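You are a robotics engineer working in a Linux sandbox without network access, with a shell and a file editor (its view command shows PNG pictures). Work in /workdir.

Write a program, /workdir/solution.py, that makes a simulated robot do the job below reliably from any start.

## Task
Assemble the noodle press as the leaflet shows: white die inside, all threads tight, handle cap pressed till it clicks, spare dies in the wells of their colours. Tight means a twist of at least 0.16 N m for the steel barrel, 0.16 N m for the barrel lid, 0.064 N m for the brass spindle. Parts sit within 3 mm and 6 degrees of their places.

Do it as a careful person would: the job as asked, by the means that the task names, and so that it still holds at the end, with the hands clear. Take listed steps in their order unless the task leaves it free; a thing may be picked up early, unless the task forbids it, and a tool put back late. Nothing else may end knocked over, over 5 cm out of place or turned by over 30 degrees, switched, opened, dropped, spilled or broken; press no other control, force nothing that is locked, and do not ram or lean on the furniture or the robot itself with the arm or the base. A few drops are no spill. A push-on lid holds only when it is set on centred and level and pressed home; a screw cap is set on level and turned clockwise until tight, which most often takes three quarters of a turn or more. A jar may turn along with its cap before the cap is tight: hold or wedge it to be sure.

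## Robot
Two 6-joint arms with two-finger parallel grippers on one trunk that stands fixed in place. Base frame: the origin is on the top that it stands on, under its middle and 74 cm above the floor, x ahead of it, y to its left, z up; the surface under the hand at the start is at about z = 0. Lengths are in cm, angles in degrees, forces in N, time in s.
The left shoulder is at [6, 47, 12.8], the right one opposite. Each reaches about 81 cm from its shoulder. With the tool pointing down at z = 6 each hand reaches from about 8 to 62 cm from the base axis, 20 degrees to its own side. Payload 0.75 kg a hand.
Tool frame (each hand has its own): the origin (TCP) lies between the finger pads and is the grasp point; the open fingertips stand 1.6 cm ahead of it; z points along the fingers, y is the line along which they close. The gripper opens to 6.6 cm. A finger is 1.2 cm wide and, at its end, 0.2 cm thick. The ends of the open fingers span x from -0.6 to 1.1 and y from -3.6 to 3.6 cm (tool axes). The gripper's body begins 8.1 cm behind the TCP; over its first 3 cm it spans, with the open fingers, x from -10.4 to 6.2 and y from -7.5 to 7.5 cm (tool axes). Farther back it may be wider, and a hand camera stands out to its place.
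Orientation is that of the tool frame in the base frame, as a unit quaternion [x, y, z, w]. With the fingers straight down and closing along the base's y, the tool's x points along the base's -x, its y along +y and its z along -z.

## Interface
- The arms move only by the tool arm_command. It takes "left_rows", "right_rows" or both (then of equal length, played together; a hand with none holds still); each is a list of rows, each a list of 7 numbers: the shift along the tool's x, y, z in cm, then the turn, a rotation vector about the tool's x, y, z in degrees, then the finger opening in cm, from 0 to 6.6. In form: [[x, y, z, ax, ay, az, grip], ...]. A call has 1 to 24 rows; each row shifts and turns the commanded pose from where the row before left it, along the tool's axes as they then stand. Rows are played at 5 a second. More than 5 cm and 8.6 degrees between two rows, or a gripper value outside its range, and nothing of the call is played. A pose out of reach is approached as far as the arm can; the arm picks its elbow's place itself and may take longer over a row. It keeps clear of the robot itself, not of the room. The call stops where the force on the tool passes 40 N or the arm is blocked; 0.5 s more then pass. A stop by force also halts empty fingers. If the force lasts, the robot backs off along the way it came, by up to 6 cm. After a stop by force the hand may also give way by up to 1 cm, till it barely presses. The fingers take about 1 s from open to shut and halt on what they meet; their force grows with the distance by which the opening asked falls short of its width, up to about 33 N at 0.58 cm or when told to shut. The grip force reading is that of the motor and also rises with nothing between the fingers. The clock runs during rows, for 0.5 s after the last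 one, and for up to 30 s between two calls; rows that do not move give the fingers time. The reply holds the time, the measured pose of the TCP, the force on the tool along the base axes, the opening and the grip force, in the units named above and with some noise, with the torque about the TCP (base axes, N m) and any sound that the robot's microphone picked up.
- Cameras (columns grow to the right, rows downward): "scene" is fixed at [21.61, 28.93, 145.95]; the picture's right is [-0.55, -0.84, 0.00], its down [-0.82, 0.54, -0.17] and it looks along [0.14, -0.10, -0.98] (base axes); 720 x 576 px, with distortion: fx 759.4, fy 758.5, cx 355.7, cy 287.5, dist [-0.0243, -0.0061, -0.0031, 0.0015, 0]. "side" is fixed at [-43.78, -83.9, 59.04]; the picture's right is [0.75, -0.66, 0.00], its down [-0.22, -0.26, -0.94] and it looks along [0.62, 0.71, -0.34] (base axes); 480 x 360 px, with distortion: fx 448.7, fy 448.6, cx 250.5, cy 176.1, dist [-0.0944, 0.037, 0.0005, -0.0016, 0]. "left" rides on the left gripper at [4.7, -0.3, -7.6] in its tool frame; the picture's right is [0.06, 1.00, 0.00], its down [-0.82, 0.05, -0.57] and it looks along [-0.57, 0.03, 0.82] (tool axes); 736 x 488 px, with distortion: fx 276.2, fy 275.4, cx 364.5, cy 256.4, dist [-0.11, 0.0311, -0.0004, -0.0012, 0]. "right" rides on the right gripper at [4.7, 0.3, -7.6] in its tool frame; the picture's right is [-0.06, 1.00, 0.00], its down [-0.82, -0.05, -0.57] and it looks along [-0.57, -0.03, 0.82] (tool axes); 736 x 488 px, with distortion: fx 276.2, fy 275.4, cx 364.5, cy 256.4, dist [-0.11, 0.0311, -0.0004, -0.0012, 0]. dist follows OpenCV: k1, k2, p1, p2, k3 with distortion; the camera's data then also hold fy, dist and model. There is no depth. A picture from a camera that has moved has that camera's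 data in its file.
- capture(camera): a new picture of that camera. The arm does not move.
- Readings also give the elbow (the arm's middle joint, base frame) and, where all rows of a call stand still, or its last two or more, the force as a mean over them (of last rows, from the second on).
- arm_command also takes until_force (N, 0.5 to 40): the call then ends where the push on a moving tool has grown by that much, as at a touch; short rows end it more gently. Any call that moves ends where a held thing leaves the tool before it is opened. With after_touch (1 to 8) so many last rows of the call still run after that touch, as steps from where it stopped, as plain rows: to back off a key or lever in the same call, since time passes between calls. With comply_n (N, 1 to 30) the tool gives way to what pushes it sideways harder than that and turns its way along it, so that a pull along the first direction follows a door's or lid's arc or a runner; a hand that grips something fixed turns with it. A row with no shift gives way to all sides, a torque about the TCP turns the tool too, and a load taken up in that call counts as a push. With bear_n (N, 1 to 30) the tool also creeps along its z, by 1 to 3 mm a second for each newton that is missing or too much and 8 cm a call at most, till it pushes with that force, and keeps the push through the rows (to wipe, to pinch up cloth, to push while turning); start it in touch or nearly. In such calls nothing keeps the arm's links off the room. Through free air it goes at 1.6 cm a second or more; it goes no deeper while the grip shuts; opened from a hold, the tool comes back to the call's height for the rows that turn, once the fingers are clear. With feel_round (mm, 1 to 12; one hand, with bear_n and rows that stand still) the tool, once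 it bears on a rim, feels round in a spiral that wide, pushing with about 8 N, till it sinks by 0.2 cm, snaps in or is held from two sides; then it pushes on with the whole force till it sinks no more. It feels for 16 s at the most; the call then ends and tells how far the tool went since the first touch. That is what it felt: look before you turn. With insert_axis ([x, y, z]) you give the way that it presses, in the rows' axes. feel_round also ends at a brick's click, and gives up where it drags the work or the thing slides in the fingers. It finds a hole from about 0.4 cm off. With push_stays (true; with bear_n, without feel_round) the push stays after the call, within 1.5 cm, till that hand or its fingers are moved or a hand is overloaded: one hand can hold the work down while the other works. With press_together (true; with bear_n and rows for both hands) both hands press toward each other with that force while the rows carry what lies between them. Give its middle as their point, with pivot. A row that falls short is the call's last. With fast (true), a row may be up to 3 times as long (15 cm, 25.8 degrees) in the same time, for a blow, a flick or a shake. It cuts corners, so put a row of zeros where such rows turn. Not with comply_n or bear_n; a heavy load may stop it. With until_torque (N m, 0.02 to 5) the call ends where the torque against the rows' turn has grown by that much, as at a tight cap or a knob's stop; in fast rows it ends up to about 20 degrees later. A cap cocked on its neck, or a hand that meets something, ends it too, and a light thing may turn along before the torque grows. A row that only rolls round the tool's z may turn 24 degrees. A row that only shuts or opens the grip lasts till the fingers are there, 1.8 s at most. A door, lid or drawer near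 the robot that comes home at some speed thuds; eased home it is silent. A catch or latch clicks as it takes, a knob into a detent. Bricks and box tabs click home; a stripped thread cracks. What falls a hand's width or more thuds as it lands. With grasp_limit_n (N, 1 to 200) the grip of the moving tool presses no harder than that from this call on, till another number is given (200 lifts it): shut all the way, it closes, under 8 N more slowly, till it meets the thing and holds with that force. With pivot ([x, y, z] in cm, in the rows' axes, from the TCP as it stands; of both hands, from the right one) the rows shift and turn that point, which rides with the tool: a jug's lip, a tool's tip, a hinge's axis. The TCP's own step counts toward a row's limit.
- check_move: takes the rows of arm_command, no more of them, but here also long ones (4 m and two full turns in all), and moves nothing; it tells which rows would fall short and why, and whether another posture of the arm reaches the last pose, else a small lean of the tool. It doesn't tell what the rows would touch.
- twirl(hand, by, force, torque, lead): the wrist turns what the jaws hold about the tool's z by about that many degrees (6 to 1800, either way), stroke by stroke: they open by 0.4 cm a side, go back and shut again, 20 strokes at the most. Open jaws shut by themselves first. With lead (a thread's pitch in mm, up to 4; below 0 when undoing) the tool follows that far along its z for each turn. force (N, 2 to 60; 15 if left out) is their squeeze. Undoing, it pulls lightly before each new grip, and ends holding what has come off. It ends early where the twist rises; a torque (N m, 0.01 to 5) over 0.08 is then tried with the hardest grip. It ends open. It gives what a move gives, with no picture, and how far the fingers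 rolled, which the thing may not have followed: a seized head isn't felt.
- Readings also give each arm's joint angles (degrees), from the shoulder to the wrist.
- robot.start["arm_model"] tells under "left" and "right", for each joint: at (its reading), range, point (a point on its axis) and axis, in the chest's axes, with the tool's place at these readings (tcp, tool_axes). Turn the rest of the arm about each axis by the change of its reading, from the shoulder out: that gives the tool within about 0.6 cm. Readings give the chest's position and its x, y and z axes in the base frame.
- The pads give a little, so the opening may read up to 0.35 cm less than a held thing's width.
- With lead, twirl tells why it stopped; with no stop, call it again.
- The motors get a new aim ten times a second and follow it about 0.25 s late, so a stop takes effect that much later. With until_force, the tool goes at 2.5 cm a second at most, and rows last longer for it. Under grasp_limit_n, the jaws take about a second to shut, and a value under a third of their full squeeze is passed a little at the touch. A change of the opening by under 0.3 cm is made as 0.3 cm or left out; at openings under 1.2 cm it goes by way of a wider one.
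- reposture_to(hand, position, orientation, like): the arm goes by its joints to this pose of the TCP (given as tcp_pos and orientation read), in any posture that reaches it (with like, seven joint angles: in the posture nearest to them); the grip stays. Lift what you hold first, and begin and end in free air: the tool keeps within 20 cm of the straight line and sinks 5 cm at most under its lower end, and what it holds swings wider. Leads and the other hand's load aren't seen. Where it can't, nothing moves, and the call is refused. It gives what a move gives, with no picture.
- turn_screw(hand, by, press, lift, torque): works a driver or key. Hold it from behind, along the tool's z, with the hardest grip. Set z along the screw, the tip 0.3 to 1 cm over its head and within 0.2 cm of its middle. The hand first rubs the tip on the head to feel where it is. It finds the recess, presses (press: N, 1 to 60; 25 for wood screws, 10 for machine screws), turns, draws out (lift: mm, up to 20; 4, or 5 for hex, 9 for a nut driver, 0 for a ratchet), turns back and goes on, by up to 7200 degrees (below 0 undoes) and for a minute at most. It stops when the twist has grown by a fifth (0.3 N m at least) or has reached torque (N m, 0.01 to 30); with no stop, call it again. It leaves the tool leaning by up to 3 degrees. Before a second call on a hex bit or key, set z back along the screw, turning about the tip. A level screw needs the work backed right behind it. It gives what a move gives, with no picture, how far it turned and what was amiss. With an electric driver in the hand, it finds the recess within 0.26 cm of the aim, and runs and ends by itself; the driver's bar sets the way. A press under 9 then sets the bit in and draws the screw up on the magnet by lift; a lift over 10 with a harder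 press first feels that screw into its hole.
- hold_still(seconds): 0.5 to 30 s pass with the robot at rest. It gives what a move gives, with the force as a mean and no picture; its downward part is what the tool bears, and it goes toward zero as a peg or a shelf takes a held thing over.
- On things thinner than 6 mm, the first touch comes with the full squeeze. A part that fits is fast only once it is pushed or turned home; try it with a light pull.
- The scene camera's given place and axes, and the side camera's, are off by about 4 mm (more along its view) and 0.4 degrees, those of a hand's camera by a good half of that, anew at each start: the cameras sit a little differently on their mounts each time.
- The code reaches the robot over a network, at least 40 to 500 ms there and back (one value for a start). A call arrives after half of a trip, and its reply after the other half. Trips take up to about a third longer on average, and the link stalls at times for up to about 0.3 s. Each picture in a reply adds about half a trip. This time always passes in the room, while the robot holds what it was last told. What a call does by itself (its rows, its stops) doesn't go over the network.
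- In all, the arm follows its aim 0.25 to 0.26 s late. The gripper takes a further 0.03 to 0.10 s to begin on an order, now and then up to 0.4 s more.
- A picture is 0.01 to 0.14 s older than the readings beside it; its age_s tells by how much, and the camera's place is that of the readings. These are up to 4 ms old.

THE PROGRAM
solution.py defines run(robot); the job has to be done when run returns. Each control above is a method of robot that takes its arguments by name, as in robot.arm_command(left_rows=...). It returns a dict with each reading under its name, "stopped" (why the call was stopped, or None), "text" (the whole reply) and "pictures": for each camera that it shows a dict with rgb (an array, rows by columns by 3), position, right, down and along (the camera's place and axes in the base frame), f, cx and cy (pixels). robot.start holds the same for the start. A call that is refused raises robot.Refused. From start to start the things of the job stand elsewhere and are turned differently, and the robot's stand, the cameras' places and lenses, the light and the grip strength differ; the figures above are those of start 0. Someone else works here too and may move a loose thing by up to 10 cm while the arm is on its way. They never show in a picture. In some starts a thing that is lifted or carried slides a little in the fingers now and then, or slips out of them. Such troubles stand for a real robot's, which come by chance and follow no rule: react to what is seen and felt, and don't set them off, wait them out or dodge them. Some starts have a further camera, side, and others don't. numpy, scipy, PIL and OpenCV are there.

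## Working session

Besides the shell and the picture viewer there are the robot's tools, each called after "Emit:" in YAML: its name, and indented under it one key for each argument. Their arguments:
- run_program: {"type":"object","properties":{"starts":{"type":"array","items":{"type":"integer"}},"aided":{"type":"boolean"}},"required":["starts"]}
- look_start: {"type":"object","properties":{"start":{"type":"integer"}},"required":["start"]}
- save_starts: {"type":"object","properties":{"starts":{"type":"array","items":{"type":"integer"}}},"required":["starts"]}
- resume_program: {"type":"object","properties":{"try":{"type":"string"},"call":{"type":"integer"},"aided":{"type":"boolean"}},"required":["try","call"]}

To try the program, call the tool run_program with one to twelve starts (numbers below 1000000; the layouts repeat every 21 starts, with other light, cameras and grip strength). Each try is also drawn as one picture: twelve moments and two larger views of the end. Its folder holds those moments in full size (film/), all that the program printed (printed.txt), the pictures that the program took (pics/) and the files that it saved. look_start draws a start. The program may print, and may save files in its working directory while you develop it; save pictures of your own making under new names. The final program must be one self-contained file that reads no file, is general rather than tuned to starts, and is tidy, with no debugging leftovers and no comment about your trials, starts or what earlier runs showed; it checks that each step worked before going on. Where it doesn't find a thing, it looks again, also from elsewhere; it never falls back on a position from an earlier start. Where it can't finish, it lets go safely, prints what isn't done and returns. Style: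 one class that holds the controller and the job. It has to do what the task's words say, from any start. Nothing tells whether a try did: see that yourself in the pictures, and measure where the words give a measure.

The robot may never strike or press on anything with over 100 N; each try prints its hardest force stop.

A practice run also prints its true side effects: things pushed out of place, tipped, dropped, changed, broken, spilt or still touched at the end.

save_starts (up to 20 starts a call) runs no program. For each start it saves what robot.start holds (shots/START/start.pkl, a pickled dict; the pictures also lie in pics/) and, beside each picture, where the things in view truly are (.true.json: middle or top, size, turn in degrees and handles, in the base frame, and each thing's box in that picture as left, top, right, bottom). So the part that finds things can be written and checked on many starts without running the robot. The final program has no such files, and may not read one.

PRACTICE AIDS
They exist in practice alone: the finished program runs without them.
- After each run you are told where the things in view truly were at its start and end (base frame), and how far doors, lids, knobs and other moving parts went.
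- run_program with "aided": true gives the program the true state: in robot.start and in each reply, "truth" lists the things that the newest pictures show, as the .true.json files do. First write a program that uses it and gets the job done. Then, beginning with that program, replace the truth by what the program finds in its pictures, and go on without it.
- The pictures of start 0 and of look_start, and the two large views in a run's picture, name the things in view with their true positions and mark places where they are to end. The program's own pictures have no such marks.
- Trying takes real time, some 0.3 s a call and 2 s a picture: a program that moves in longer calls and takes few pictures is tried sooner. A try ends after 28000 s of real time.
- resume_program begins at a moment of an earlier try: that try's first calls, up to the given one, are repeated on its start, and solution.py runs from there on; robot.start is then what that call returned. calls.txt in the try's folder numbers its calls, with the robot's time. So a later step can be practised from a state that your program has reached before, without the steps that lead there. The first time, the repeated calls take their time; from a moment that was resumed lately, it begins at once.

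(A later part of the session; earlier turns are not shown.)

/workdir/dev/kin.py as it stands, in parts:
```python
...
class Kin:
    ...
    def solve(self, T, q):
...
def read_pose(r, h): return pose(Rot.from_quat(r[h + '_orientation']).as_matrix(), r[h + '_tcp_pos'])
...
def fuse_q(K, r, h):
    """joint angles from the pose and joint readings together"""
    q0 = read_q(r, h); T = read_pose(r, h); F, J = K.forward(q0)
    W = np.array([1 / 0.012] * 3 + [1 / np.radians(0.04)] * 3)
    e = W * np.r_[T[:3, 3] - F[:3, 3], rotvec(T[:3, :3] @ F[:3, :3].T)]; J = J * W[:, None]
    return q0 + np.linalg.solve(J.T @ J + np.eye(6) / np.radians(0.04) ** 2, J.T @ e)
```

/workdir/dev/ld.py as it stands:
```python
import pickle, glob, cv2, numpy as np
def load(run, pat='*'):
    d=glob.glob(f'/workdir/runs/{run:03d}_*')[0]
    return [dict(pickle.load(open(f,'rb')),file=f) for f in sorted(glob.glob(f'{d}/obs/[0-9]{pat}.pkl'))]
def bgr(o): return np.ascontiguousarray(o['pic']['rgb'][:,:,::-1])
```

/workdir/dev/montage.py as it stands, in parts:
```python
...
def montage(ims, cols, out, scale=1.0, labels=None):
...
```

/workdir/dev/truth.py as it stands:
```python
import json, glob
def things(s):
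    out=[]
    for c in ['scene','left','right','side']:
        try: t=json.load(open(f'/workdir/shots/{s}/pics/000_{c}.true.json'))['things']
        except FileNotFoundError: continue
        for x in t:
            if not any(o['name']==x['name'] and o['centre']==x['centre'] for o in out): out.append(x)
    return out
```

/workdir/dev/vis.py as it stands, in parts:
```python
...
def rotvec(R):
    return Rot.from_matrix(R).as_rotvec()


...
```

```bash
cd /workdir && cat dev/montage.py; ls runs/007_start19 runs/007_start19/obs | head -150 | tr '\n' ' '; python3 - <<'E'
import sys; sys.path.insert(0,'dev')
from truth import things
for s in range(21):
    print(s, '; '.join('%s %s y%d t%d'%(''.join(w[:3] for w in t['name'].split()[::-1][:1])+t['name'][0], ','.join('%.0f'%c for c in t['centre'][:2])+',%.1f'%t['centre'][2], t.get('yaw',0), t.get('tilt',0)) for t in sorted(things(s),key=lambda t:t['name']) if t['name'] not in ('noodle press leaflet','press foot') and 'shirt' not in t['name'] and 'board' not in t['name']))
print(things(0)[:3])
E
```

```text
import sys, cv2, numpy as np
def montage(ims, cols, out, scale=1.0, labels=None):
    ims=[cv2.imread(i) if isinstance(i,str) else i for i in ims]
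    h=max(i.shape[0] for i in ims); w=max(i.shape[1] for i in ims)
    rows=(len(ims)+cols-1)//cols
    M=np.zeros((rows*h,cols*w,3),np.uint8)
    for k,i in enumerate(ims):
        i=i.copy()
        if labels: cv2.putText(i,str(labels[k]),(5,20),0,0.7,(0,255,255),2)
        M[(k//cols)*h:(k//cols)*h+i.shape[0],(k%cols)*w:(k%cols)*w+i.shape[1]]=i
    if scale!=1: M=cv2.resize(M,None,fx=scale,fy=scale,interpolation=cv2.INTER_AREA if scale<1 else cv2.INTER_CUBIC)
    cv2.imwrite(out,M)
runs/007_start19: calls.txt film film.png obs pics printed.txt solution.py  runs/007_start19/obs: 000_left_fing.pkl 001_left_fing.pkl 002_left_fing.pkl 003_left_fing.pkl 004_left_fing.pkl 005_left_fing.pkl 006_left_fing.pkl 007_right_fing.pkl 008_right_fing.pkl 009_right_fing.pkl 010_right_fing.pkl 011_right_fing.pkl 012_right_fing.pkl 013_right_fing.pkl 014_left_bowl.pkl 015_left_bowl.pkl 016_left_bowl.pkl 017_left_bowl.pkl 018_left_bowl.pkl 019_left_bowl.pkl 020_left_bowl.pkl 021_left_bowl.pkl 022_left_pillar.pkl 023_left_pillar.pkl 024_left_pillar.pkl 025_left_pillar.pkl 026_left_pillar.pkl 027_left_pillar.pkl 028_left_pillar.pkl 029_left_pillar.pkl 030_left_pillar.pkl 031_left_pillar.pkl 032_left_pillar.pkl 033_left_pillar.pkl 034_left_pillar.pkl 035_left_bridge.pkl 036_left_bridge.pkl 037_left_bridge.pkl 038_left_bridge.pkl 039_left_bridge.pkl 040_left_bridge.pkl 041_left_bridge.pkl 042_left_bridge.pkl 043_left_die.pkl 044_left_die.pkl 045_left_die.pkl 046_left_die.pkl 047_left_die.pkl 048_left_die.pkl 049_left_die.pkl 050_right_die.pkl 051_right_die.pkl 052_right_die.pkl 053_right_die.pkl 054_right_die.pkl 055_right_die.pkl 056_left_piston.pkl 057_left_piston.pkl 058_left_piston.pkl 059_left_piston.pkl 060_left_piston.pkl 061_left_piston.pkl 062_left_piston.pkl 063_right_handle.pkl 064_right_handle.pkl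 065_right_handle.pkl 066_right_handle.pkl 067_right_handle.pkl 068_right_handle.pkl 069_right_handle.pkl 070_right_handle.pkl 071_left_barrel.pkl 072_left_barrel.pkl 073_left_barrel.pkl 074_left_barrel.pkl 075_left_barrel.pkl 076_left_barrel.pkl 077_left_barrel.pkl 078_right_lid.pkl 079_right_lid.pkl 080_right_lid.pkl 081_right_lid.pkl 082_right_lid.pkl 083_right_lid.pkl 084_right_lid.pkl 085_right_lid.pkl 086_left_spindle.pkl 087_left_spindle.pkl 088_left_spindle.pkl 089_left_cap.pkl 090_left_cap.pkl 091_left_cap.pkl 092_left_cap.pkl 093_left_cap.pkl 094_left_cap.pkl 095_left_cap.pkl 096_left_cap.pkl start.pkl 0 lidb 23,1,2.4 y-26 t0; spib 53,9,1.4 y-8 t100; hanc 53,-18,1.4 y-34 t45; dieg 26,12,2.0 y112 t0; caph 30,-12,2.0 y123 t0; bown 42,28,3.3 y162 t0; piso 16,32,2.5 y9 t22; brip 40,47,2.0 y-100 t7; dier 29,-28,2.0 y-178 t0; bars 28,26,4.1 y-93 t0; pils 33,45,4.7 y77 t0; pils 32,50,3.5 y60 t0; diew 14,26,0.8 y-96 t0; diey 40,-25,2.0 y-168 t0
1 lidb 25,12,2.4 y-84 t0; spib 55,8,1.3 y20 t90; hanc 53,-15,1.3 y65 t90; dieg 28,-25,2.0 y28 t0; caph 44,-23,2.0 y115 t0; bown 41,27,3.3 y-101 t0; piso 15,24,1.9 y73 t0; brip 37,47,2.0 y-136 t9; dier 40,-7,2.0 y-176 t0; bars 25,30,4.1 y61 t0; pils 31,28,4.7 y71 t0; pils 32,31,4.7 y-90 t0; diew 20,45,2.0 y-170 t0; diey 39,-26,2.0 y23 t0
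2 lidb 43,-24,2.4 y156 t0; spib 31,-15,2.5 y11 t90; hanc 32,-24,1.8 y-33 t0; dieg 38,-10,2.0 y11 t0; caph 27,13,2.0 y-65 t0; bown 44,28,3.3 y-90 t0; piso 16,34,2.6 y90 t28; brip 36,47,1.9 y114 t7; dier 53,-16,1.5 y-157 t22; bars 24,24,4.1 y-90 t0; pils 33,23,4.7 y77 t0; pils 36,31,4.7 y177 t0; diew 21,40,2.0 y-173 t0; diey 26,-11,2.0 y-4 t0
3 lidb 45,-10,2.4 y-19 t0; spib 53,13,1.4 y14 t100; hanc 46,-23,1.8 y-103 t0; dieg 28,-8,2.0 y-101 t0; caph 16,-7,0.8 y61 t0; bown 44,28,3.3 y-90 t0; piso 15,33,1.9 y-128 t0; brip 42,46,2.0 y-43 t10; dier 31,-15,2.0 y119 t0; bars 15,22,3.6 y106 t15; pils 34,22,4.7 y-13 t0; pils 34,35,4.7 y35 t0; diew 24,44,2.0 y91 t0; diey 25,16,2.0 y178 t0
4 lidb 19,-6,2.4 y-105 t0; spib 45,-20,2.5 y136 t90; hanc 29,-25,1.8 y78 t0; dieg 37,-6,2.0 y-123 t0; caph 42,-30,0.8 y110 t0; bown 44,28,3.3 y-90 t0; piso 15,23,1.9 y-14 t0; brip 40,41,2.1 y0 t0; dier 37,-24,2.0 y109 t0; bars 28,33,4.1 y-2 t0; pils 32,25,4.7 y-90 t0; pils 36,47,3.5 y-54 t0; diew 16,36,1.5 y15 t23; diey 28,-7,2.0 y-90 t0
5 lidb 47,-16,2.4 y-146 t0; spib 47,-30,2.5 y48 t90; hanc 29,-21,1.8 y86 t0; dieg 28,-11,2.0 y78 t0; caph 40,-35,0.8 y55 t0; bown 44,23,3.3 y-90 t0; piso 26,26,3.1 y-177 t0; brip 40,36,2.1 y0 t0; dier 18,-12,2.0 y36 t0; bars 14,20,2.9 y-49 t0; pils 35,22,4.7 y-114 t0; pils 35,43,3.5 y24 t0; diew 17,34,1.7 y49 t33; diey 35,-11,2.0 y-175 t0
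6 lidb 53,-12,2.0 y92 t19; spib 24,-2,2.5 y-11 t90; hanc 28,-9,1.8 y-16 t0; dieg 38,-9,2.0 y-141 t0; caph 40,-22,2.0 y-38 t0; bown 44,28,3.3 y-90 t0; piso 16,28,2.5 y20 t21; brip 40,48,1.8 y52 t7; dier 17,-6,1.7 y-161 t31; bars 23,29,4.1 y-12 t0; pils 37,37,4.7 y164 t0; pils 34,31,4.7 y78 t0; diew 27,44,2.0 y147 t0; diey 52,1,1.7 y-18 t30
7 lidb 32,-22,2.4 y93 t0; spib 35,-14,2.5 y88 t90; hanc 47,-28,1.8 y-6 t0; dieg 53,-18,1.5 y-109 t25; caph 26,-25,2.0 y-87 t0; bown 43,26,3.3 y-177 t0; piso 16,35,2.6 y-114 t33; brip 40,36,2.1 y0 t0; dier 37,-29,2.0 y-111 t0; bars 18,18,4.1 y98 t0; pils 46,43,3.5 y84 t0; pils 30,22,4.7 y-57 t0; diew 26,35,2.0 y-74 t0; diey 28,-32,2.0 y-104 t0
8 lidb 42,-9,2.4 y-145 t0; spib 63,6,1.3 y-9 t90; hanc 46,-30,0.6 y175 t0; dieg 17,-7,1.7 y73 t31; caph 51,3,2.0 y145 t0; bown 44,28,3.3 y-90 t0; piso 20,45,3.1 y1 t0; brip 41,44,2.1 y-178 t0; dier 51,-21,2.0 y164 t0; bars 18,30,4.1 y-90 t0; pils 32,23,4.7 y-2 t0; pils 35,35,4.7 y17 t0; diew 25,44,2.0 y13 t0; diey 26,0,2.0 y61 t0
9 lidb 22,3,2.4 y83 t0; spib 34,-5,2.5 y-7 t90; hanc 26,-23,1.8 y-167 t0; dieg 31,-16,2.0 y24 t0; caph 37,-24,2.0 y-180 t0; bown 41,27,3.3 y174 t0; piso 26,31,3.1 y-89 t0; brip 37,44,2.1 y52 t0; dier 23,10,2.0 y-58 t0; bars 20,23,4.1 y172 t0; pils 32,25,4.7 y-90 t0; pils 48,41,4.7 y-15 t0; diew 17,36,1.7 y122 t32; diey 50,-7,2.0 y-173 t0
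10 lidb 49,-9,2.4 y51 t0; spib 47,-23,2.5 y169 t90; hanc 26,-23,1.8 y-173 t0; dieg 36,-11,2.0 y98 t0; caph 27,2,2.0 y-15 t0; bown 44,28,3.3 y-90 t0; piso 24,26,3.1 y35 t0; brip 40,41,2.1 y0 t0; dier 23,9,2.0 y-35 t0; bars 24,48,3.6 y122 t15; pils 34,22,4.7 y-72 t0; pils 44,50,3.5 y-154 t0; diew 17,31,1.6 y177 t28; diey 26,-17,2.0 y144 t0
11 lidb 53,-9,2.0 y-50 t18; spib 51,-20,2.5 y107 t90; hanc 36,-18,1.8 y115 t0; dieg 29,-23,2.0 y-8 t0; caph 24,-10,2.0 y69 t0; bown 44,28,3.3 y-90 t0; piso 27,31,3.1 y171 t0; brip 38,48,1.7 y-19 t12; dier 53,2,1.5 y-52 t23; bars 16,23,3.8 y126 t23; pils 49,38,4.7 y163 t0; pils 36,26,4.7 y-175 t0; diew 19,39,2.0 y-63 t0; diey 24,-4,2.0 y-70 t0
12 lidb 50,-11,2.4 y-113 t0; spib 20,-5,2.5 y-18 t90; hanc 44,-27,1.8 y40 t0; dieg 29,-21,2.0 y-15 t0; caph 36,-5,2.0 y171 t0; bown 44,28,3.3 y-90 t0; piso 16,37,2.6 y52 t31; brip 40,41,2.1 y0 t0; dier 24,2,2.0 y-4 t0; bars 25,34,4.1 y2 t0; pils 40,50,0.9 y177 t90; pils 32,34,4.7 y-118 t0; diew 16,30,1.4 y90 t18; diey 31,-29,1.7 y82 t33
13 lidb 49,-8,2.4 y-16 t0; spib 34,-5,2.5 y-38 t90; hanc 33,-16,1.8 y-33 t0; dieg 22,8,2.0 y-106 t0; caph 26,3,2.0 y-159 t0; bown 44,28,3.3 y-90 t0; piso 15,30,2.4 y72 t18; brip 37,40,2.1 y-9 t0; dier 46,-23,2.0 y158 t0; bars 16,22,3.7 y144 t21; pils 32,25,4.7 y-90 t0; pils 44,48,3.5 y-135 t0; diew 21,46,2.0 y-157 t0; diey 29,-24,2.0 y-15 t0
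14 lidb 53,-12,2.0 y68 t18; spib 26,-8,2.5 y-10 t90; hanc 32,-18,1.8 y157 t0; dieg 17,-9,1.7 y94 t30; caph 24,2,2.0 y163 t0; bown 40,29,3.3 y-179 t0; piso 15,21,1.9 y-153 t0; brip 40,46,2.1 y97 t0; dier 44,-22,2.0 y-150 t0; bars 22,44,4.1 y66 t0; pils 27,50,3.5 y-165 t0; pils 30,42,4.7 y160 t0; diew 22,29,2.0 y-64 t0; diey 24,8,2.0 y35 t0
15 lidb 52,-10,2.1 y-79 t22; spib 50,-19,2.5 y116 t90; hanc 44,-27,1.8 y16 t0; dieg 21,-9,2.0 y85 t0; caph 42,-19,2.0 y42 t0; bown 44,28,3.3 y-90 t0; piso 29,48,1.9 y80 t0; brip 39,47,2.0 y-86 t7; dier 31,-29,1.7 y-177 t32; bars 14,23,3.5 y-75 t13; pils 35,24,4.7 y-127 t0; pils 36,34,4.7 y-139 t0; diew 27,34,2.0 y-80 t0; diey 28,-15,2.0 y117 t0
16 lidb 27,-26,2.4 y-42 t0; spib 30,-16,2.5 y116 t90; hanc 44,-23,1.8 y152 t0; dieg 52,-8,1.8 y96 t34; caph 41,-4,2.0 y-64 t0; bown 44,28,3.3 y-90 t0; piso 22,29,3.1 y75 t0; brip 44,45,2.1 y114 t0; dier 24,9,2.0 y-156 t0; bars 16,22,3.8 y-2 t21; pils 30,48,3.5 y161 t0; pils 35,25,4.7 y177 t0; diew 19,44,2.0 y-104 t0; diey 20,-10,2.0 y-126 t0
17 lidb 31,-15,2.4 y16 t0; spib 33,-24,2.5 y-28 t90; hanc 49,-28,1.8 y-37 t20; dieg 51,-14,2.0 y-12 t0; caph 23,-2,2.0 y119 t0; bown 44,28,3.3 y-90 t0; piso 23,28,3.1 y34 t0; brip 40,41,2.1 y0 t0; dier 22,7,2.0 y8 t0; bars 21,47,3.8 y81 t21; pils 37,51,3.5 y10 t0; pils 36,35,4.7 y32 t0; diew 17,37,1.6 y-104 t28; diey 52,-4,1.8 y180 t36
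18 lidb 48,-9,2.4 y42 t0; spib 23,-3,2.5 y-71 t90; hanc 53,-21,1.4 y124 t45; dieg 36,-12,2.0 y55 t0; caph 30,-23,2.0 y50 t0; bown 44,32,3.3 y99 t0; piso 16,26,2.6 y12 t27; brip 41,49,0.9 y15 t0; dier 25,8,2.0 y24 t0; bars 14,34,2.9 y-126 t0; pils 34,22,4.7 y-50 t0; pils 34,35,4.7 y103 t0; diew 20,47,1.5 y37 t24; diey 44,-29,1.6 y58 t26
19 lidb 44,-27,2.4 y-13 t0; spib 50,3,2.5 y100 t90; hanc 33,-26,1.8 y-75 t0; dieg 49,-9,2.0 y172 t0; caph 26,2,2.0 y-118 t0; bown 44,29,3.3 y81 t0; piso 20,32,3.1 y54 t0; brip 40,41,2.1 y0 t0; dier 52,-24,1.7 y46 t31; bars 14,24,2.9 y10 t0; pils 31,27,4.7 y43 t0; pils 34,50,0.9 y-175 t90; diew 22,45,2.0 y173 t0; diey 38,-6,2.0 y-92 t0
20 lidb 47,-12,2.4 y-127 t0; spib 51,-22,2.5 y-169 t90; hanc 45,-28,1.8 y-94 t12; dieg 22,-1,2.0 y46 t0; caph 37,-22,2.0 y-51 t0; bown 44,28,3.3 y-90 t0; piso 21,42,3.1 y-30 t0; brip 40,41,2.1 y0 t0; dier 32,-28,2.0 y-77 t0; bars 14,23,2.9 y133 t0; pils 28,50,3.5 y-57 t0; pils 37,46,3.5 y14 t0; diew 16,34,1.5 y-42 t22; diey 23,8,2.0 y137 t0
[{'name': 'noodle bowl', 'centre': [41.9, 27.8, 3.3], 'size': [11.0, 10.7, 4.1], 'yaw': 162.0, 'tilt': 0, 'foot_top_z': [1.2, 5.3], 'box': [283, 293, 333, 350]}, {'name': 'steel pillar', 'centre': [33.2, 44.9, 4.7], 'size': [1.8, 1.8, 6.9], 'yaw': 77.0, 'tilt': 0, 'foot_top_z': [1.2, 8.1], 'box': [244, 406, 257, 416]}, {'name': 'steel pillar', 'centre': [32.5, 50.2, 3.5], 'size': [1.8, 1.8, 6.9], 'yaw': 60.0, 'tilt': 0, 'foot_top_z': [0.0, 6.9], 'box': [223, 425, 236, 435]}]
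```

```bash
cd /workdir && ls runs/004_start0/obs | tr '\n' ' '; python3 - <<'E'
import sys; sys.path.insert(0,'dev')
from ld import *; from montage import *
O=load(4,'*leaf*'); print(len(O))
if O: montage([bgr(o)[::-1,::-1] for o in O[:2]],1,'out/m.png',1.6)
E
```

```text
000_right_foot.pkl 001_right_foot.pkl 002_right_foot.pkl 003_right_foot.pkl 004_right_foot.pkl 005_right_foot.pkl 006_right_foot.pkl 007_right_foot.pkl 008_right_foot.pkl 009_right_foot.pkl 010_right_foot.pkl 011_right_foot.pkl 012_right_foot.pkl 013_right_foot.pkl 014_right_foot.pkl 015_right_foot.pkl 016_left_foot.pkl 017_left_foot.pkl 018_left_foot.pkl 019_left_foot.pkl 020_left_foot.pkl 021_left_foot.pkl 022_left_foot.pkl 023_left_foot.pkl 024_left_foot.pkl 025_left_foot.pkl 026_left_foot.pkl 027_left_foot.pkl 028_left_foot.pkl 029_left_foot.pkl 030_left_foot.pkl 031_left_foot.pkl 032_left_leaf.pkl 033_left_leaf.pkl 034_left_leaf.pkl 035_left_leaf.pkl 036_left_leaf.pkl 037_left_leaf.pkl 038_left_leaf.pkl 039_left_leaf.pkl 040_left_leaf.pkl 041_left_leaf.pkl 042_left_leaf.pkl 043_left_leaf.pkl 044_scene_.pkl start.pkl 12
```

View /workdir/start0/pics/000_side.png

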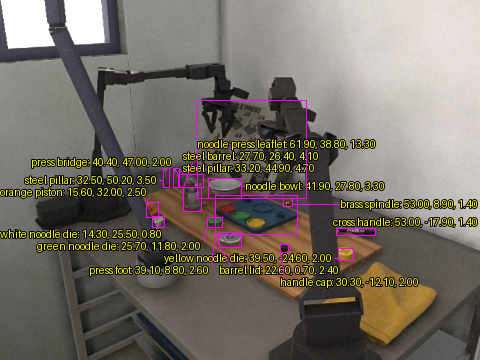

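View /workdir/start0/pics/000_left.png

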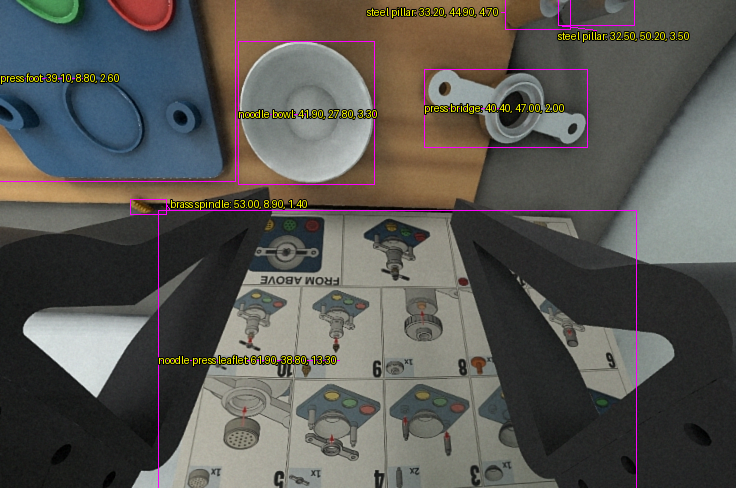

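```bash
cd /workdir && cat dev/rect.py; python3 - <<'E'
import sys; sys.path.insert(0,'dev')
from ld import *; from montage import *
O=load(4,'*leaf*'); print(len(O))
montage([bgr(o)[::-1,::-1] for o in O[:12:2]],2,'out/m.png',1.2)
E
```

```text
import numpy as np, cv2
def project(pic, P):
    R=np.array([pic['right'],pic['down'],pic['along']]); X=(P-pic['position'])@R.T
    x,y=X[...,0]/X[...,2],X[...,1]/X[...,2]; k1,k2,p1,p2,k3=pic['dist']; r2=x*x+y*y; g=1+k1*r2+k2*r2*r2+k3*r2**3
    return np.stack([pic['f']*(x*g+2*p1*x*y+p2*(r2+2*x*x))+pic['cx'], pic['fy']*(y*g+p1*(r2+2*y*y)+2*p2*x*y)+pic['cy']],-1)
def rect(pic,x0,x1,y0,y1,z,res):
    xs=np.arange(x1,x0,-1/res); ys=np.arange(y1,y0,-1/res)
    X,Y=np.meshgrid(xs,ys,indexing='ij'); uv=project(pic,np.stack([X,Y,np.full_like(X,z)],-1)).astype(np.float32)
    return cv2.remap(np.ascontiguousarray(pic['rgb'][:,:,::-1]),uv[...,0],uv[...,1],cv2.INTER_CUBIC)
12
```

View /workdir/out/m.png

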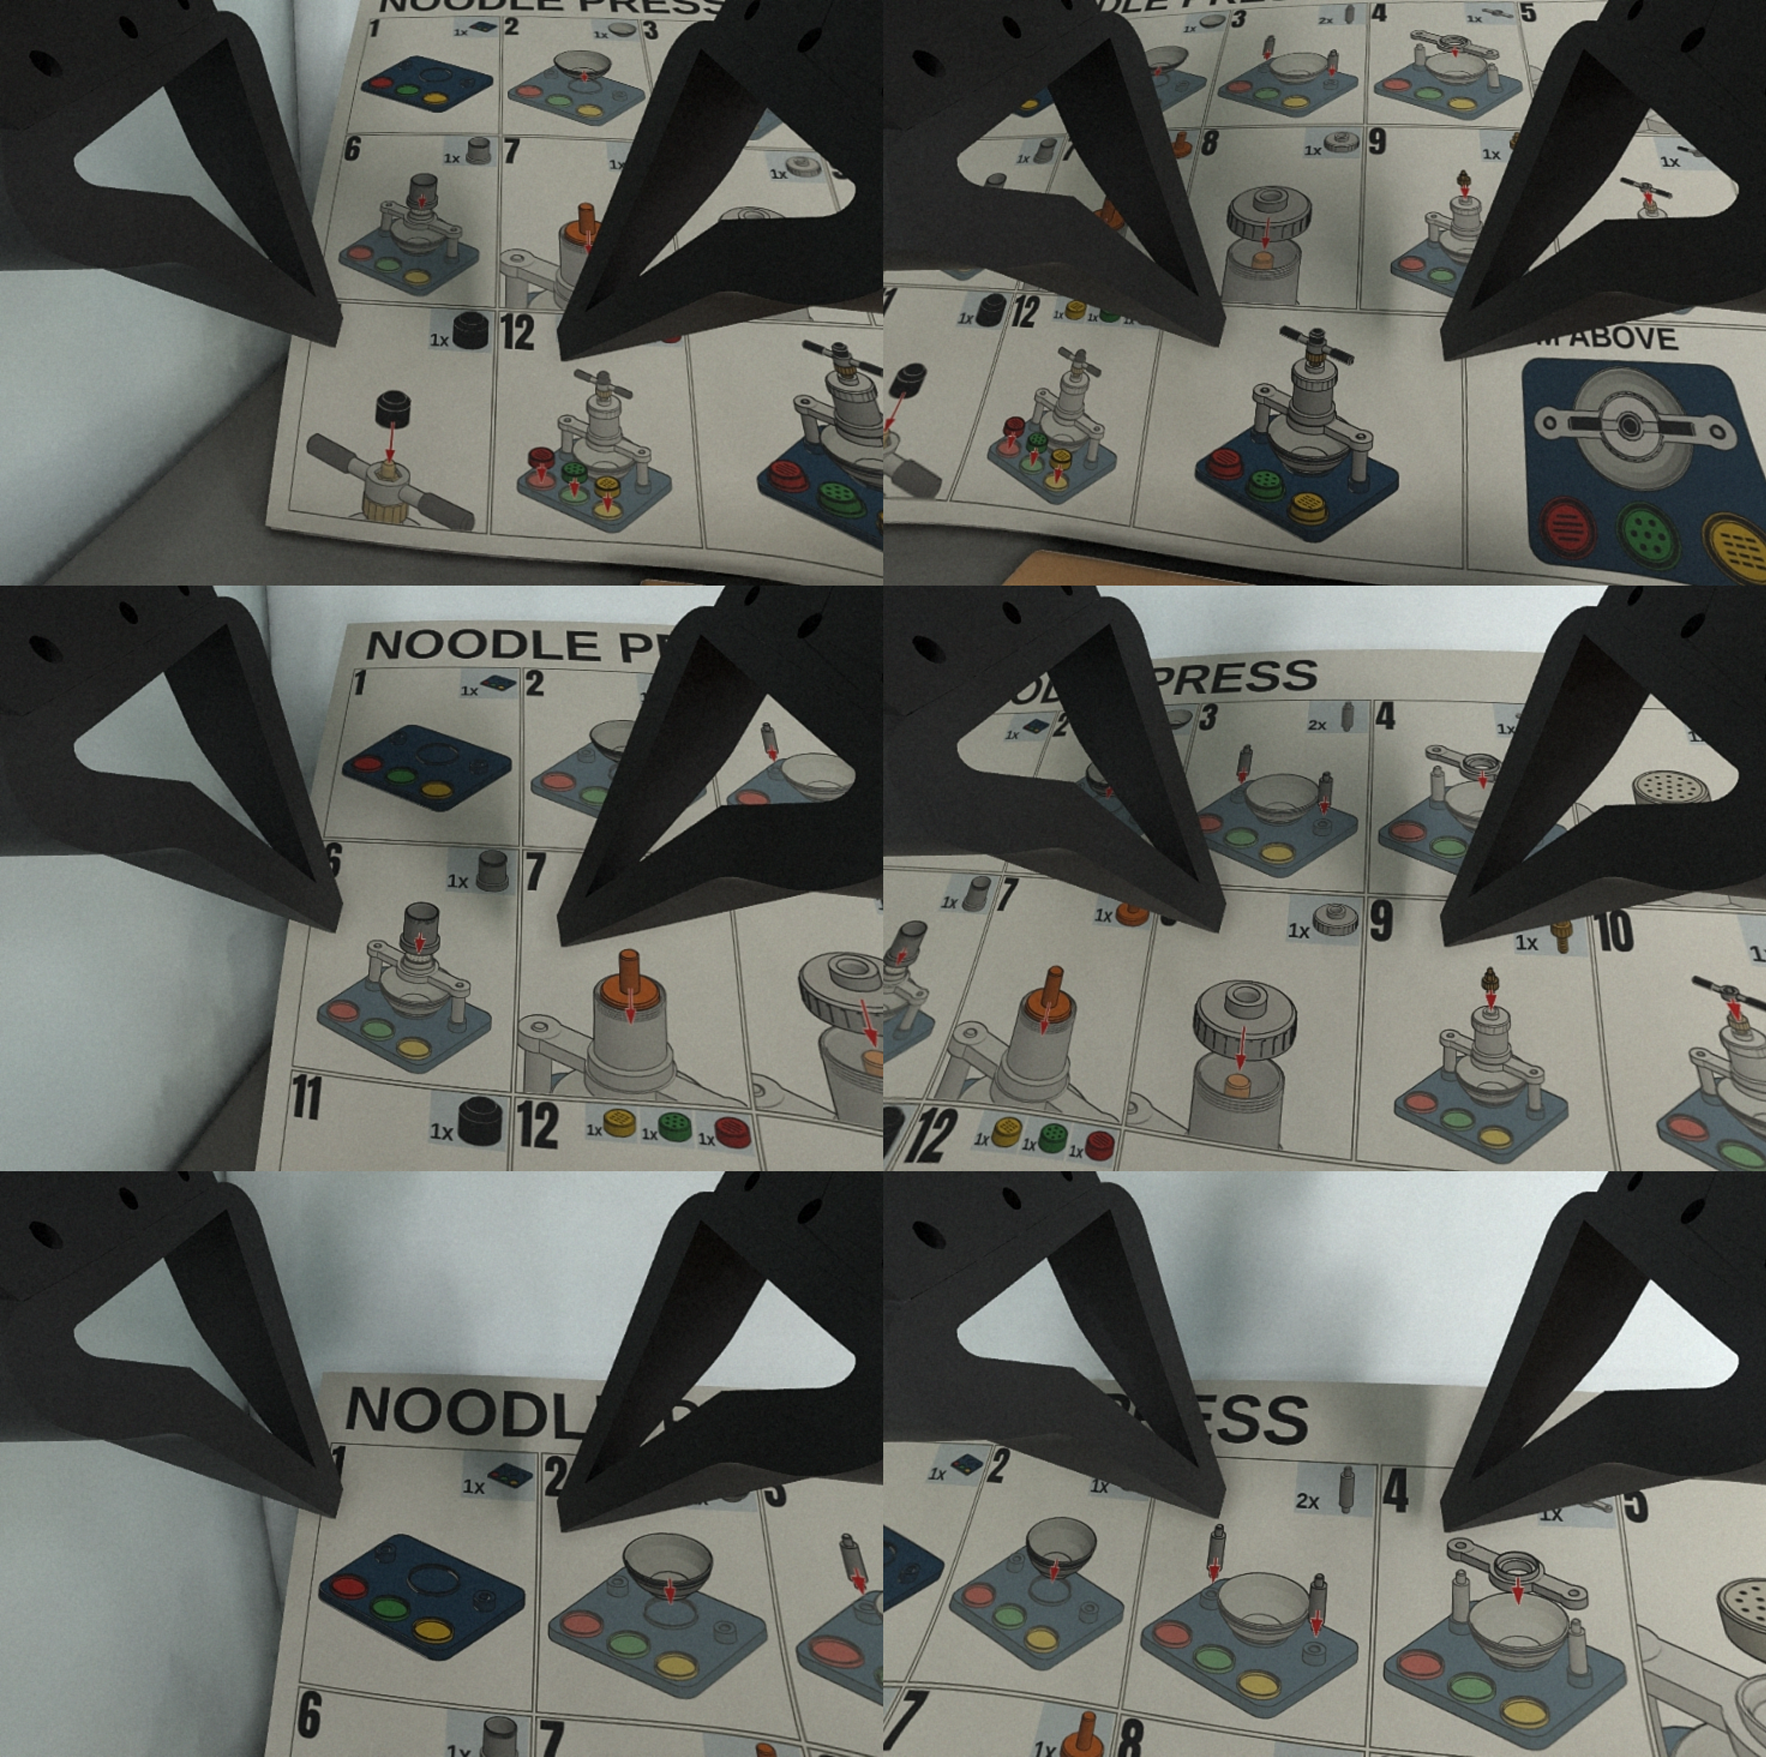

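```bash
cd /workdir && cat runs/006_start0/solution.py | head -60; python3 - <<'E'
import sys; sys.path.insert(0,'dev')
from kin import *; import pickle
np.set_printoptions(linewidth=200,suppress=True,precision=2)
S=pickle.load(open('runs/006_start4/obs/start.pkl','rb')); L=pickle.load(open('runs/006_start4/obs/log.pkl','rb'))
K=Kin(S,'left'); print(len(L))
pq=None
for i,l in enumerate(L[:75]):
    if l['h']!='left': continue
    q=fuse_q(K,l['read'],'left'); c,_=K.solve(l['cmd'],q)
    if pq is not None: print(i,l['tag'],l['read']['time'],'dc',np.degrees(c-pq),'lag',np.degrees(c-q))
    pq=c
E
```

```text
import sys; sys.path.insert(0, '/workdir/dev')
from arm import *
def run(robot):
    a = C(robot); h = 'left'
    a.move('right', [30, -30, 20], DOWN, quiet=True)
    for i, P in enumerate(([42, 9, 14.], [28, 25, 14.])):
        a.move(h, P, DOWN, quiet=True)
        q = a.kin[h].solve(pose(DOWN, P), read_q(a.last, h))[0]
        for k in [1] * 6 + [-1] * 12 + [1] * 12 + [0] * 4:
            q = q + np.radians(0.4 * k) * np.array([1, 1, -1, 1, 1, 1]); a.moveq(h, q, 'ramp%d' % i)
    a.move(h, [42, 9, 14.], DOWN, g=0, quiet=True)
    a.move(h, [42, 9, 6.], DOWN, quiet=True)
    for z in list(np.arange(5.5, -1, -0.5)) + list(np.arange(0, 6.1, 1)):
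        r = a.move(h, [42, 9, z], DOWN, quiet=True, tag='press')
        if r['stopped']: break
    a.move(h, [42, 9, 14.], DOWN, quiet=True)
    a.save()
85
2 ramp0 5.7 dc [ 0.4  0.4 -0.4  0.4  0.4  0.4] lag [ 0.13  0.31 -0.07  0.42 -0.    0.11]
3 ramp0 6.9 dc [ 0.4  0.4 -0.4  0.4  0.4  0.4] lag [ 0.08  0.06  0.14  0.31 -0.15  0.08]
4 ramp0 8.0 dc [ 0.4  0.4 -0.4  0.4  0.4  0.4] lag [ 0.13 -0.29  0.7   0.24 -0.54  0.1 ]
5 ramp0 9.1 dc [ 0.4  0.4 -0.4  0.4  0.4  0.4] lag [-0.03  0.08  0.37  0.46 -0.04 -0.03]
6 ramp0 10.2 dc [ 0.4  0.4 -0.4  0.4  0.4  0.4] lag [ 0.1  -0.01  0.23  0.46  0.    0.07]
7 ramp0 11.2 dc [ 0.4  0.4 -0.4  0.4  0.4  0.4] lag [ 0.22 -0.01  0.22  0.41 -0.08  0.23]
8 ramp0 12.3 dc [-0.4 -0.4  0.4 -0.4 -0.4 -0.4] lag [-0.19 -0.41  0.62  0.14 -0.48 -0.17]
9 ramp0 13.4 dc [-0.4 -0.4  0.4 -0.4 -0.4 -0.4] lag [-0.26 -0.83  1.04  0.21 -0.63 -0.3 ]
10 ramp0 14.5 dc [-0.4 -0.4  0.4 -0.4 -0.4 -0.4] lag [-0.14 -1.26  1.11  0.09 -0.61 -0.19]
11 ramp0 15.6 dc [-0.4 -0.4  0.4 -0.4 -0.4 -0.4] lag [-0.25 -1.61  0.94  0.14 -0.5  -0.28]
12 ramp0 16.9 dc [-0.4 -0.4  0.4 -0.4 -0.4 -0.4] lag [-0.13 -1.96  0.71 -0.07 -0.35 -0.12]
13 ramp0 18.0 dc [-0.4 -0.4  0.4 -0.4 -0.4 -0.4] lag [-0.17 -1.99  0.42  0.09  0.   -0.19]
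14 ramp0 19.2 dc [-0.4 -0.4  0.4 -0.4 -0.4 -0.4] lag [-0.16 -2.3   0.73 -0.26 -0.3  -0.18]
15 ramp0 20.4 dc [-0.4 -0.4  0.4 -0.4 -0.4 -0.4] lag [-0.17 -2.26  0.86 -0.17 -0.39 -0.3 ]
16 ramp0 21.5 dc [-0.4 -0.4  0.4 -0.4 -0.4 -0.4] lag [-0.24 -2.15  0.71 -0.16 -0.35 -0.33]
17 ramp0 22.7 dc [-0.4 -0.4  0.4 -0.4 -0.4 -0.4] lag [-0.22 -2.1   0.76 -0.11 -0.3  -0.33]
18 ramp0 23.8 dc [-0.4 -0.4  0.4 -0.4 -0.4 -0.4] lag [-0.23 -2.38  1.11  0.04 -0.7  -0.39]
19 ramp0 25.0 dc [-0.4 -0.4  0.4 -0.4 -0.4 -0.4] lag [-0.15 -2.09  0.72 -0.01 -0.43 -0.42]
20 ramp0 26.2 dc [ 0.4  0.4 -0.4  0.4  0.4  0.4] lag [ 0.24 -1.61  0.13  0.25  0.06  0.2 ]
21 ramp0 27.4 dc [ 0.4  0.4 -0.4  0.4  0.4  0.4] lag [ 0.19 -1.19  0.23  0.2  -0.13  0.18]
22 ramp0 28.6 dc [ 0.4  0.4 -0.4  0.4  0.4  0.4] lag [ 0.27 -0.77 -0.06  0.16  0.19  0.28]
23 ramp0 29.7 dc [ 0.4  0.4 -0.4  0.4  0.4  0.4] lag [ 0.16 -0.38 -0.4   0.25  0.49  0.28]
24 ramp0 30.9 dc [ 0.4  0.4 -0.4  0.4  0.4  0.4] lag [ 0.07  0.   -0.3   0.47  0.09  0.19]
25 ramp0 32.0 dc [ 0.4  0.4 -0.4  0.4  0.4  0.4] lag [ 0.21  0.23 -0.05  0.28 -0.01  0.31]
26 ramp0 33.3 dc [ 0.4  0.4 -0.4  0.4  0.4  0.4] lag [-0.04  0.11 -0.04  0.69  0.02  0.14]
27 ramp0 34.4 dc [ 0.4  0.4 -0.4  0.4  0.4  0.4] lag [ 0.2   0.51 -0.4   0.36  0.4   0.41]
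28 ramp0 35.5 dc [ 0.4  0.4 -0.4  0.4  0.4  0.4] lag [ 0.21 -0.03  0.16  0.24 -0.26  0.51]
29 ramp0 36.5 dc [ 0.4  0.4 -0.4  0.4  0.4  0.4] lag [ 0.1   0.23 -0.03  0.63  0.1   0.3 ]
30 ramp0 37.6 dc [ 0.4  0.4 -0.4  0.4  0.4  0.4] lag [ 0.09  0.23 -0.27  0.51  0.09  0.29]
31 ramp0 38.8 dc [ 0.4  0.4 -0.4  0.4  0.4  0.4] lag [ 0.22  0.38 -0.38  0.37  0.38  0.45]
32 ramp0 39.9 dc [ 0.  0. -0. -0.  0.  0.] lag [ 0.21  0.33 -0.29  0.33  0.37  0.45]
33 ramp0 41.0 dc [-0.  0. -0.  0.  0. -0.] lag [ 0.2   0.34 -0.27  0.36  0.4   0.38]
34 ramp0 42.1 dc [ 0. -0.  0. -0. -0. -0.] lag [ 0.19  0.36 -0.28  0.36  0.38  0.38]
35 ramp0 43.3 dc [ 0.  0. -0.  0.  0.  0.] lag [ 0.17  0.33 -0.21  0.37  0.36  0.37]
36  45.8 dc [ -3.95 -44.48  63.1   -2.4  -21.03  -3.96] lag [-0.36 -1.32  0.58  0.11  0.05 -0.38]
37 ramp1 46.9 dc [ 0.4  0.4 -0.4  0.4  0.4  0.4] lag [ 0.08 -0.75 -0.05  0.22  0.51  0.03]
38 ramp1 48.0 dc [ 0.4  0.4 -0.4  0.4  0.4  0.4] lag [ 0.03 -0.36 -0.38  0.42  0.34  0.14]
39 ramp1 49.1 dc [ 0.4  0.4 -0.4  0.4  0.4  0.4] lag [-0.2   0.07 -0.43  0.64  0.41 -0.48]
40 ramp1 50.2 dc [ 0.4  0.4 -0.4  0.4  0.4  0.4] lag [ 0.23  0.45 -0.79  0.24  0.66 -0.06]
41 ramp1 51.4 dc [ 0.4  0.4 -0.4  0.4  0.4  0.4] lag [-0.12  0.58 -0.47  0.59  0.55 -0.27]
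42 ramp1 52.6 dc [ 0.4  0.4 -0.4  0.4  0.4  0.4] lag [ 0.    0.73 -0.53  0.23  0.43  0.05]
43 ramp1 53.8 dc [-0.4 -0.4  0.4 -0.4 -0.4 -0.4] lag [-0.22  0.27 -0.05  0.01 -0.02 -0.35]
44 ramp1 54.8 dc [-0.4 -0.4  0.4 -0.4 -0.4 -0.4] lag [-0.41 -0.16  0.4   0.25 -0.28 -0.26]
45 ramp1 55.9 dc [-0.4 -0.4  0.4 -0.4 -0.4 -0.4] lag [-0.09 -0.53  0.52 -0.16 -0.19 -0.05]
46 ramp1 57.1 dc [-0.4 -0.4  0.4 -0.4 -0.4 -0.4] lag [-0.13 -0.88  0.48 -0.09 -0.07 -0.29]
47 ramp1 58.1 dc [-0.4 -0.4  0.4 -0.4 -0.4 -0.4] lag [-0.23 -1.06  0.6  -0.06 -0.41 -0.08]
48 ramp1 59.2 dc [-0.4 -0.4  0.4 -0.4 -0.4 -0.4] lag [-0.01 -0.77  0.3  -0.06 -0.12 -0.03]
49 ramp1 60.3 dc [-0.4 -0.4  0.4 -0.4 -0.4 -0.4] lag [-0.07 -1.05  0.61 -0.01 -0.45 -0.29]
50 ramp1 61.5 dc [-0.4 -0.4  0.4 -0.4 -0.4 -0.4] lag [-0.12 -0.99  0.7  -0.19 -0.43  0.03]
51 ramp1 62.5 dc [-0.4 -0.4  0.4 -0.4 -0.4 -0.4] lag [-0.11 -0.98  0.59 -0.18 -0.15 -0.08]
52 ramp1 63.7 dc [-0.4 -0.4  0.4 -0.4 -0.4 -0.4] lag [-0.05 -1.07  0.79 -0.09 -0.51 -0.18]
53 ramp1 64.8 dc [-0.4 -0.4  0.4 -0.4 -0.4 -0.4] lag [-0.14 -0.83  0.45 -0.18 -0.31 -0.38]
54 ramp1 65.9 dc [-0.4 -0.4  0.4 -0.4 -0.4 -0.4] lag [-0.3  -0.95  0.33 -0.07  0.07 -0.49]
55 ramp1 67.0 dc [ 0.4  0.4 -0.4  0.4  0.4  0.4] lag [-0.16 -0.48 -0.14  0.36  0.17 -0.37]
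56 ramp1 68.1 dc [ 0.4  0.4 -0.4  0.4  0.4  0.4] lag [ 0.16 -0.08 -0.55  0.4   0.57 -0.01]
57 ramp1 69.2 dc [ 0.4  0.4 -0.4  0.4  0.4  0.4] lag [-0.02  0.32 -0.55  0.54  0.29  0.12]
58 ramp1 70.3 dc [ 0.4  0.4 -0.4  0.4  0.4  0.4] lag [ 0.19  0.7  -0.49  0.19  0.44  0.18]
59 ramp1 71.5 dc [ 0.4  0.4 -0.4  0.4  0.4  0.4] lag [ 0.36  0.44 -0.14  0.24 -0.03  0.52]
60 ramp1 72.5 dc [ 0.4  0.4 -0.4  0.4  0.4  0.4] lag [ 0.16  0.67 -0.39  0.6   0.26  0.33]
61 ramp1 73.6 dc [ 0.4  0.4 -0.4  0.4  0.4  0.4] lag [ 0.29  0.75 -0.5   0.51  0.37  0.14]
62 ramp1 74.7 dc [ 0.4  0.4 -0.4  0.4  0.4  0.4] lag [ 0.4   0.84 -0.75  0.34  0.7   0.49]
63 ramp1 75.8 dc [ 0.4  0.4 -0.4  0.4  0.4  0.4] lag [ 0.3   0.5  -0.47  0.38  0.38  0.11]
64 ramp1 77.0 dc [ 0.4  0.4 -0.4  0.4  0.4  0.4] lag [ 0.44  0.45 -0.35  0.26  0.47  0.25]
65 ramp1 78.1 dc [ 0.4  0.4 -0.4  0.4  0.4  0.4] lag [ 0.5   0.54 -0.49  0.24  0.67  0.5 ]
66 ramp1 79.2 dc [ 0.4  0.4 -0.4  0.4  0.4  0.4] lag [ 0.01  0.53 -0.48  0.58  0.38  0.11]
67 ramp1 80.3 dc [ 0.  0. -0. -0.  0.  0.] lag [-0.02  0.48 -0.39  0.59  0.34  0.15]
68 ramp1 81.5 dc [ 0. -0.  0. -0. -0.  0.] lag [-0.01  0.46 -0.35  0.55  0.35  0.16]
69 ramp1 82.6 dc [ 0.  0. -0. -0.  0.  0.] lag [ 0.02  0.43 -0.3   0.56  0.33  0.17]
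70 ramp1 83.8 dc [ 0. -0. -0. -0.  0.  0.] lag [ 0.02  0.43 -0.27  0.56  0.33  0.17]
71  86.1 dc [ -0.85  39.68 -58.3   -2.4   16.23  -0.84] lag [-0.22  0.74 -0.97  0.06  0.1  -0.43]
72  87.6 dc [  0.     2.21  11.52   0.   -13.72  -0.01] lag [-0.23 -0.58  2.31  0.11 -1.41 -0.45]
73 press 88.6 dc [ 0.    0.27  0.5   0.   -0.77 -0.  ] lag [-0.19 -0.32  1.65  0.1  -1.09 -0.43]
74 press 89.8 dc [-0.    0.28  0.47  0.   -0.76 -0.  ] lag [-0.17 -0.31  1.73  0.11 -1.04 -0.42]
```

```bash
cd /workdir && python3 - <<'E'
import sys; sys.path.insert(0,'dev')
from kin import *; import pickle
np.set_printoptions(linewidth=200,suppress=True,precision=2)
for st in (0,4):
  L=pickle.load(open(f'runs/006_start{st}/obs/log.pkl','rb'))
  for i,l in enumerate(L):
    if i<8 and st==0 or 26<i<36 and st==0 or i>70:
        T=read_pose(l['read'],'left'); C=l['cmd']
        print(i,l['tag'],C[:3,3],(T-C)[:3,3],np.degrees(rotvec(T[:3,:3]@C[:3,:3].T)),l['read']['left_force'])
E
grep -c . runs/006_start4/calls.txt; sed -n 3,6p runs/006_start4/calls.txt
```

```text
0  [ 30. -30.  20.] [12.89 61.82  2.59] [ 0.23  0.46 -0.11] [-1.2, -0.2, -0.9]
1  [42.  9. 14.] [0.1  0.15 0.33] [ 0.   -0.11 -0.11] [-3.1, 3.4, -1.1]
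2 ramp0 [41.64  8.65 13.84] [0.07 0.08 0.32] [ 0.32 -0.57 -0.11] [-3.6, 3.4, -1.8]
3 ramp0 [41.27  8.3  13.69] [0.14 0.18 0.3 ] [ 0.29 -0.67 -0.22] [-4.0, 4.0, -1.6]
4 ramp0 [40.9   7.96 13.54] [0.17 0.19 0.39] [ 0.26 -0.89 -0.32] [-2.6, 2.6, -1.1]
5 ramp0 [40.52  7.63 13.38] [0.19 0.16 0.25] [ 0.45 -0.66  0.26] [-3.3, 5.3, -1.1]
6 ramp0 [40.14  7.29 13.23] [0.22 0.2  0.37] [ 0.17 -0.65  0.17] [-1.9, 1.8, 0.7]
7 ramp0 [39.76  6.96 13.08] [0.21 0.17 0.33] [ 0.11 -0.75  0.07] [-4.1, 5.4, -1.0]
27 ramp0 [41.27  8.3  13.69] [0.14 0.16 0.24] [ 0.3  -0.56  0.13] [-3.7, 3.9, -1.2]
28 ramp0 [40.9   7.96 13.54] [0.21 0.16 0.36] [ 0.15 -0.66  0.02] [-2.4, 2.1, 0.3]
29 ramp0 [40.52  7.63 13.38] [0.19 0.16 0.21] [ 0.33 -0.54  0.03] [-4.0, 4.9, -1.5]
30 ramp0 [40.14  7.29 13.23] [0.14 0.13 0.32] [ 0.17 -0.87 -0.06] [-1.5, 1.7, -0.4]
31 ramp0 [39.76  6.96 13.08] [0.19 0.24 0.18] [ 0.45 -0.64 -0.05] [-4.2, 4.8, -2.9]
32 ramp0 [39.76  6.96 13.08] [0.11 0.17 0.19] [ 0.33 -0.64 -0.16] [-4.1, 5.2, -1.3]
33 ramp0 [39.76  6.96 13.08] [0.11 0.16 0.2 ] [ 0.33 -0.64 -0.16] [-4.0, 4.5, -2.0]
34 ramp0 [39.76  6.96 13.08] [0.11 0.15 0.2 ] [ 0.33 -0.64 -0.16] [-3.5, 3.5, -0.5]
35 ramp0 [39.76  6.96 13.08] [0.11 0.14 0.2 ] [ 0.33 -0.64 -0.16] [-3.0, 3.6, -1.3]
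71  [42.  9. 14.] [-0.18  0.18  0.27] [0.11 0.   0.23] [-2.7, 2.8, -1.4]
72  [42.  9.  6.] [ 0.16 -0.03  0.8 ] [-0.11 -0.34  0.23] [0.4, -1.3, 1.3]
73 press [42.   9.   5.5] [ 0.25 -0.03  0.83] [-0.23 -0.34  0.23] [1.2, -0.6, 2.5]
74 press [42.  9.  5.] [ 0.2  -0.01  0.73] [-0.23 -0.34  0.23] [0.5, -0.4, 1.4]
75 press [42.   9.   4.5] [ 0.27 -0.05  0.76] [-0.23 -0.34  0.23] [0.4, -1.2, 1.6]
76 press [42.  9.  4.] [ 0.25 -0.07  0.78] [-0.23 -0.34  0.23] [0.8, -0.8, 0.9]
77 press [42.   9.   3.5] [ 0.25 -0.05  0.77] [-0.23 -0.34  0.23] [-0.2, -0.6, 5.5]
78 press [42.  9.  3.] [ 0.25 -0.05  1.26] [-0.23 -0.46  0.34] [-2.0, 3.0, 17.4]
79 press [42.   9.   2.5] [ 0.25 -0.05  1.76] [-0.34 -0.46  0.34] [-3.8, 4.1, 20.9]
80 press [42.  9.  2.] [ 0.24 -0.04  2.26] [-0.57 -0.69  0.34] [-6.3, 7.3, 24.8]
81 press [42.   9.   1.5] [ 0.24 -0.04  2.75] [-0.57 -0.8   0.34] [-9.3, 11.1, 29.4]
82 press [42.3   8.95  4.29] [0. 0. 0.] [0. 0. 0.] [0.4, -1.1, 0.8]
83  [42.  9. 14.] [-0.01  0.05 -1.63] [1.15 1.26 0.23] [-0.4, -0.5, -0.8]
71  [42.  9. 14.] [-0.35  0.11  0.16] [0.11 0.   0.23] [-2.9, 4.3, -1.2]
72  [42.  9.  6.] [ 0.21 -0.48  0.64] [-0.23 -0.34  0.23] [1.1, 0.1, 1.1]
73 press [42.   9.   5.5] [ 0.14 -0.36  0.54] [-0.11 -0.23  0.23] [0.2, -1.4, 2.1]
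74 press [42.  9.  5.] [ 0.2  -0.39  0.6 ] [-0.23 -0.34  0.23] [0.9, -0.9, 1.0]
75 press [42.   9.   4.5] [ 0.15 -0.32  0.55] [-0.23 -0.34  0.23] [0.2, -0.9, 1.6]
76 press [42.  9.  4.] [ 0.2  -0.32  0.51] [-0.23 -0.34  0.23] [1.5, -1.6, 1.6]
77 press [42.   9.   3.5] [ 0.17 -0.31  0.79] [-0.23 -0.34  0.23] [-1.7, -1.1, 11.3]
78 press [42.  9.  3.] [ 0.17 -0.31  1.29] [-0.46 -0.46  0.23] [-4.0, 1.4, 17.5]
79 press [42.   9.   2.5] [ 0.16 -0.31  1.79] [-0.57 -0.69  0.23] [-4.4, 3.0, 19.9]
80 press [42.  9.  2.] [ 0.16 -0.31  2.28] [-0.69 -0.8   0.23] [-7.4, 6.6, 24.7]
81 press [42.   9.   1.5] [ 0.16 -0.31  2.78] [-1.03 -1.03  0.23] [-10.1, 9.8, 30.1]
82 press [42.  9.  1.] [ 0.16 -0.31  3.28] [-1.03 -1.15  0.23] [-10.7, 11.2, 33.3]
83 press [42.14  8.47  4.34] [0. 0. 0.] [0. 0. 0.] [0.1, -0.5, -0.2]
84  [42.  9. 14.] [-0.1   0.31 -1.78] [1.6  1.37 0.  ] [-0.9, 0.1, -1.9]
85
3 5.7 s arm_command
4 6.9 s arm_command
5 8.0 s arm_command
6 9.1 s arm_command
```

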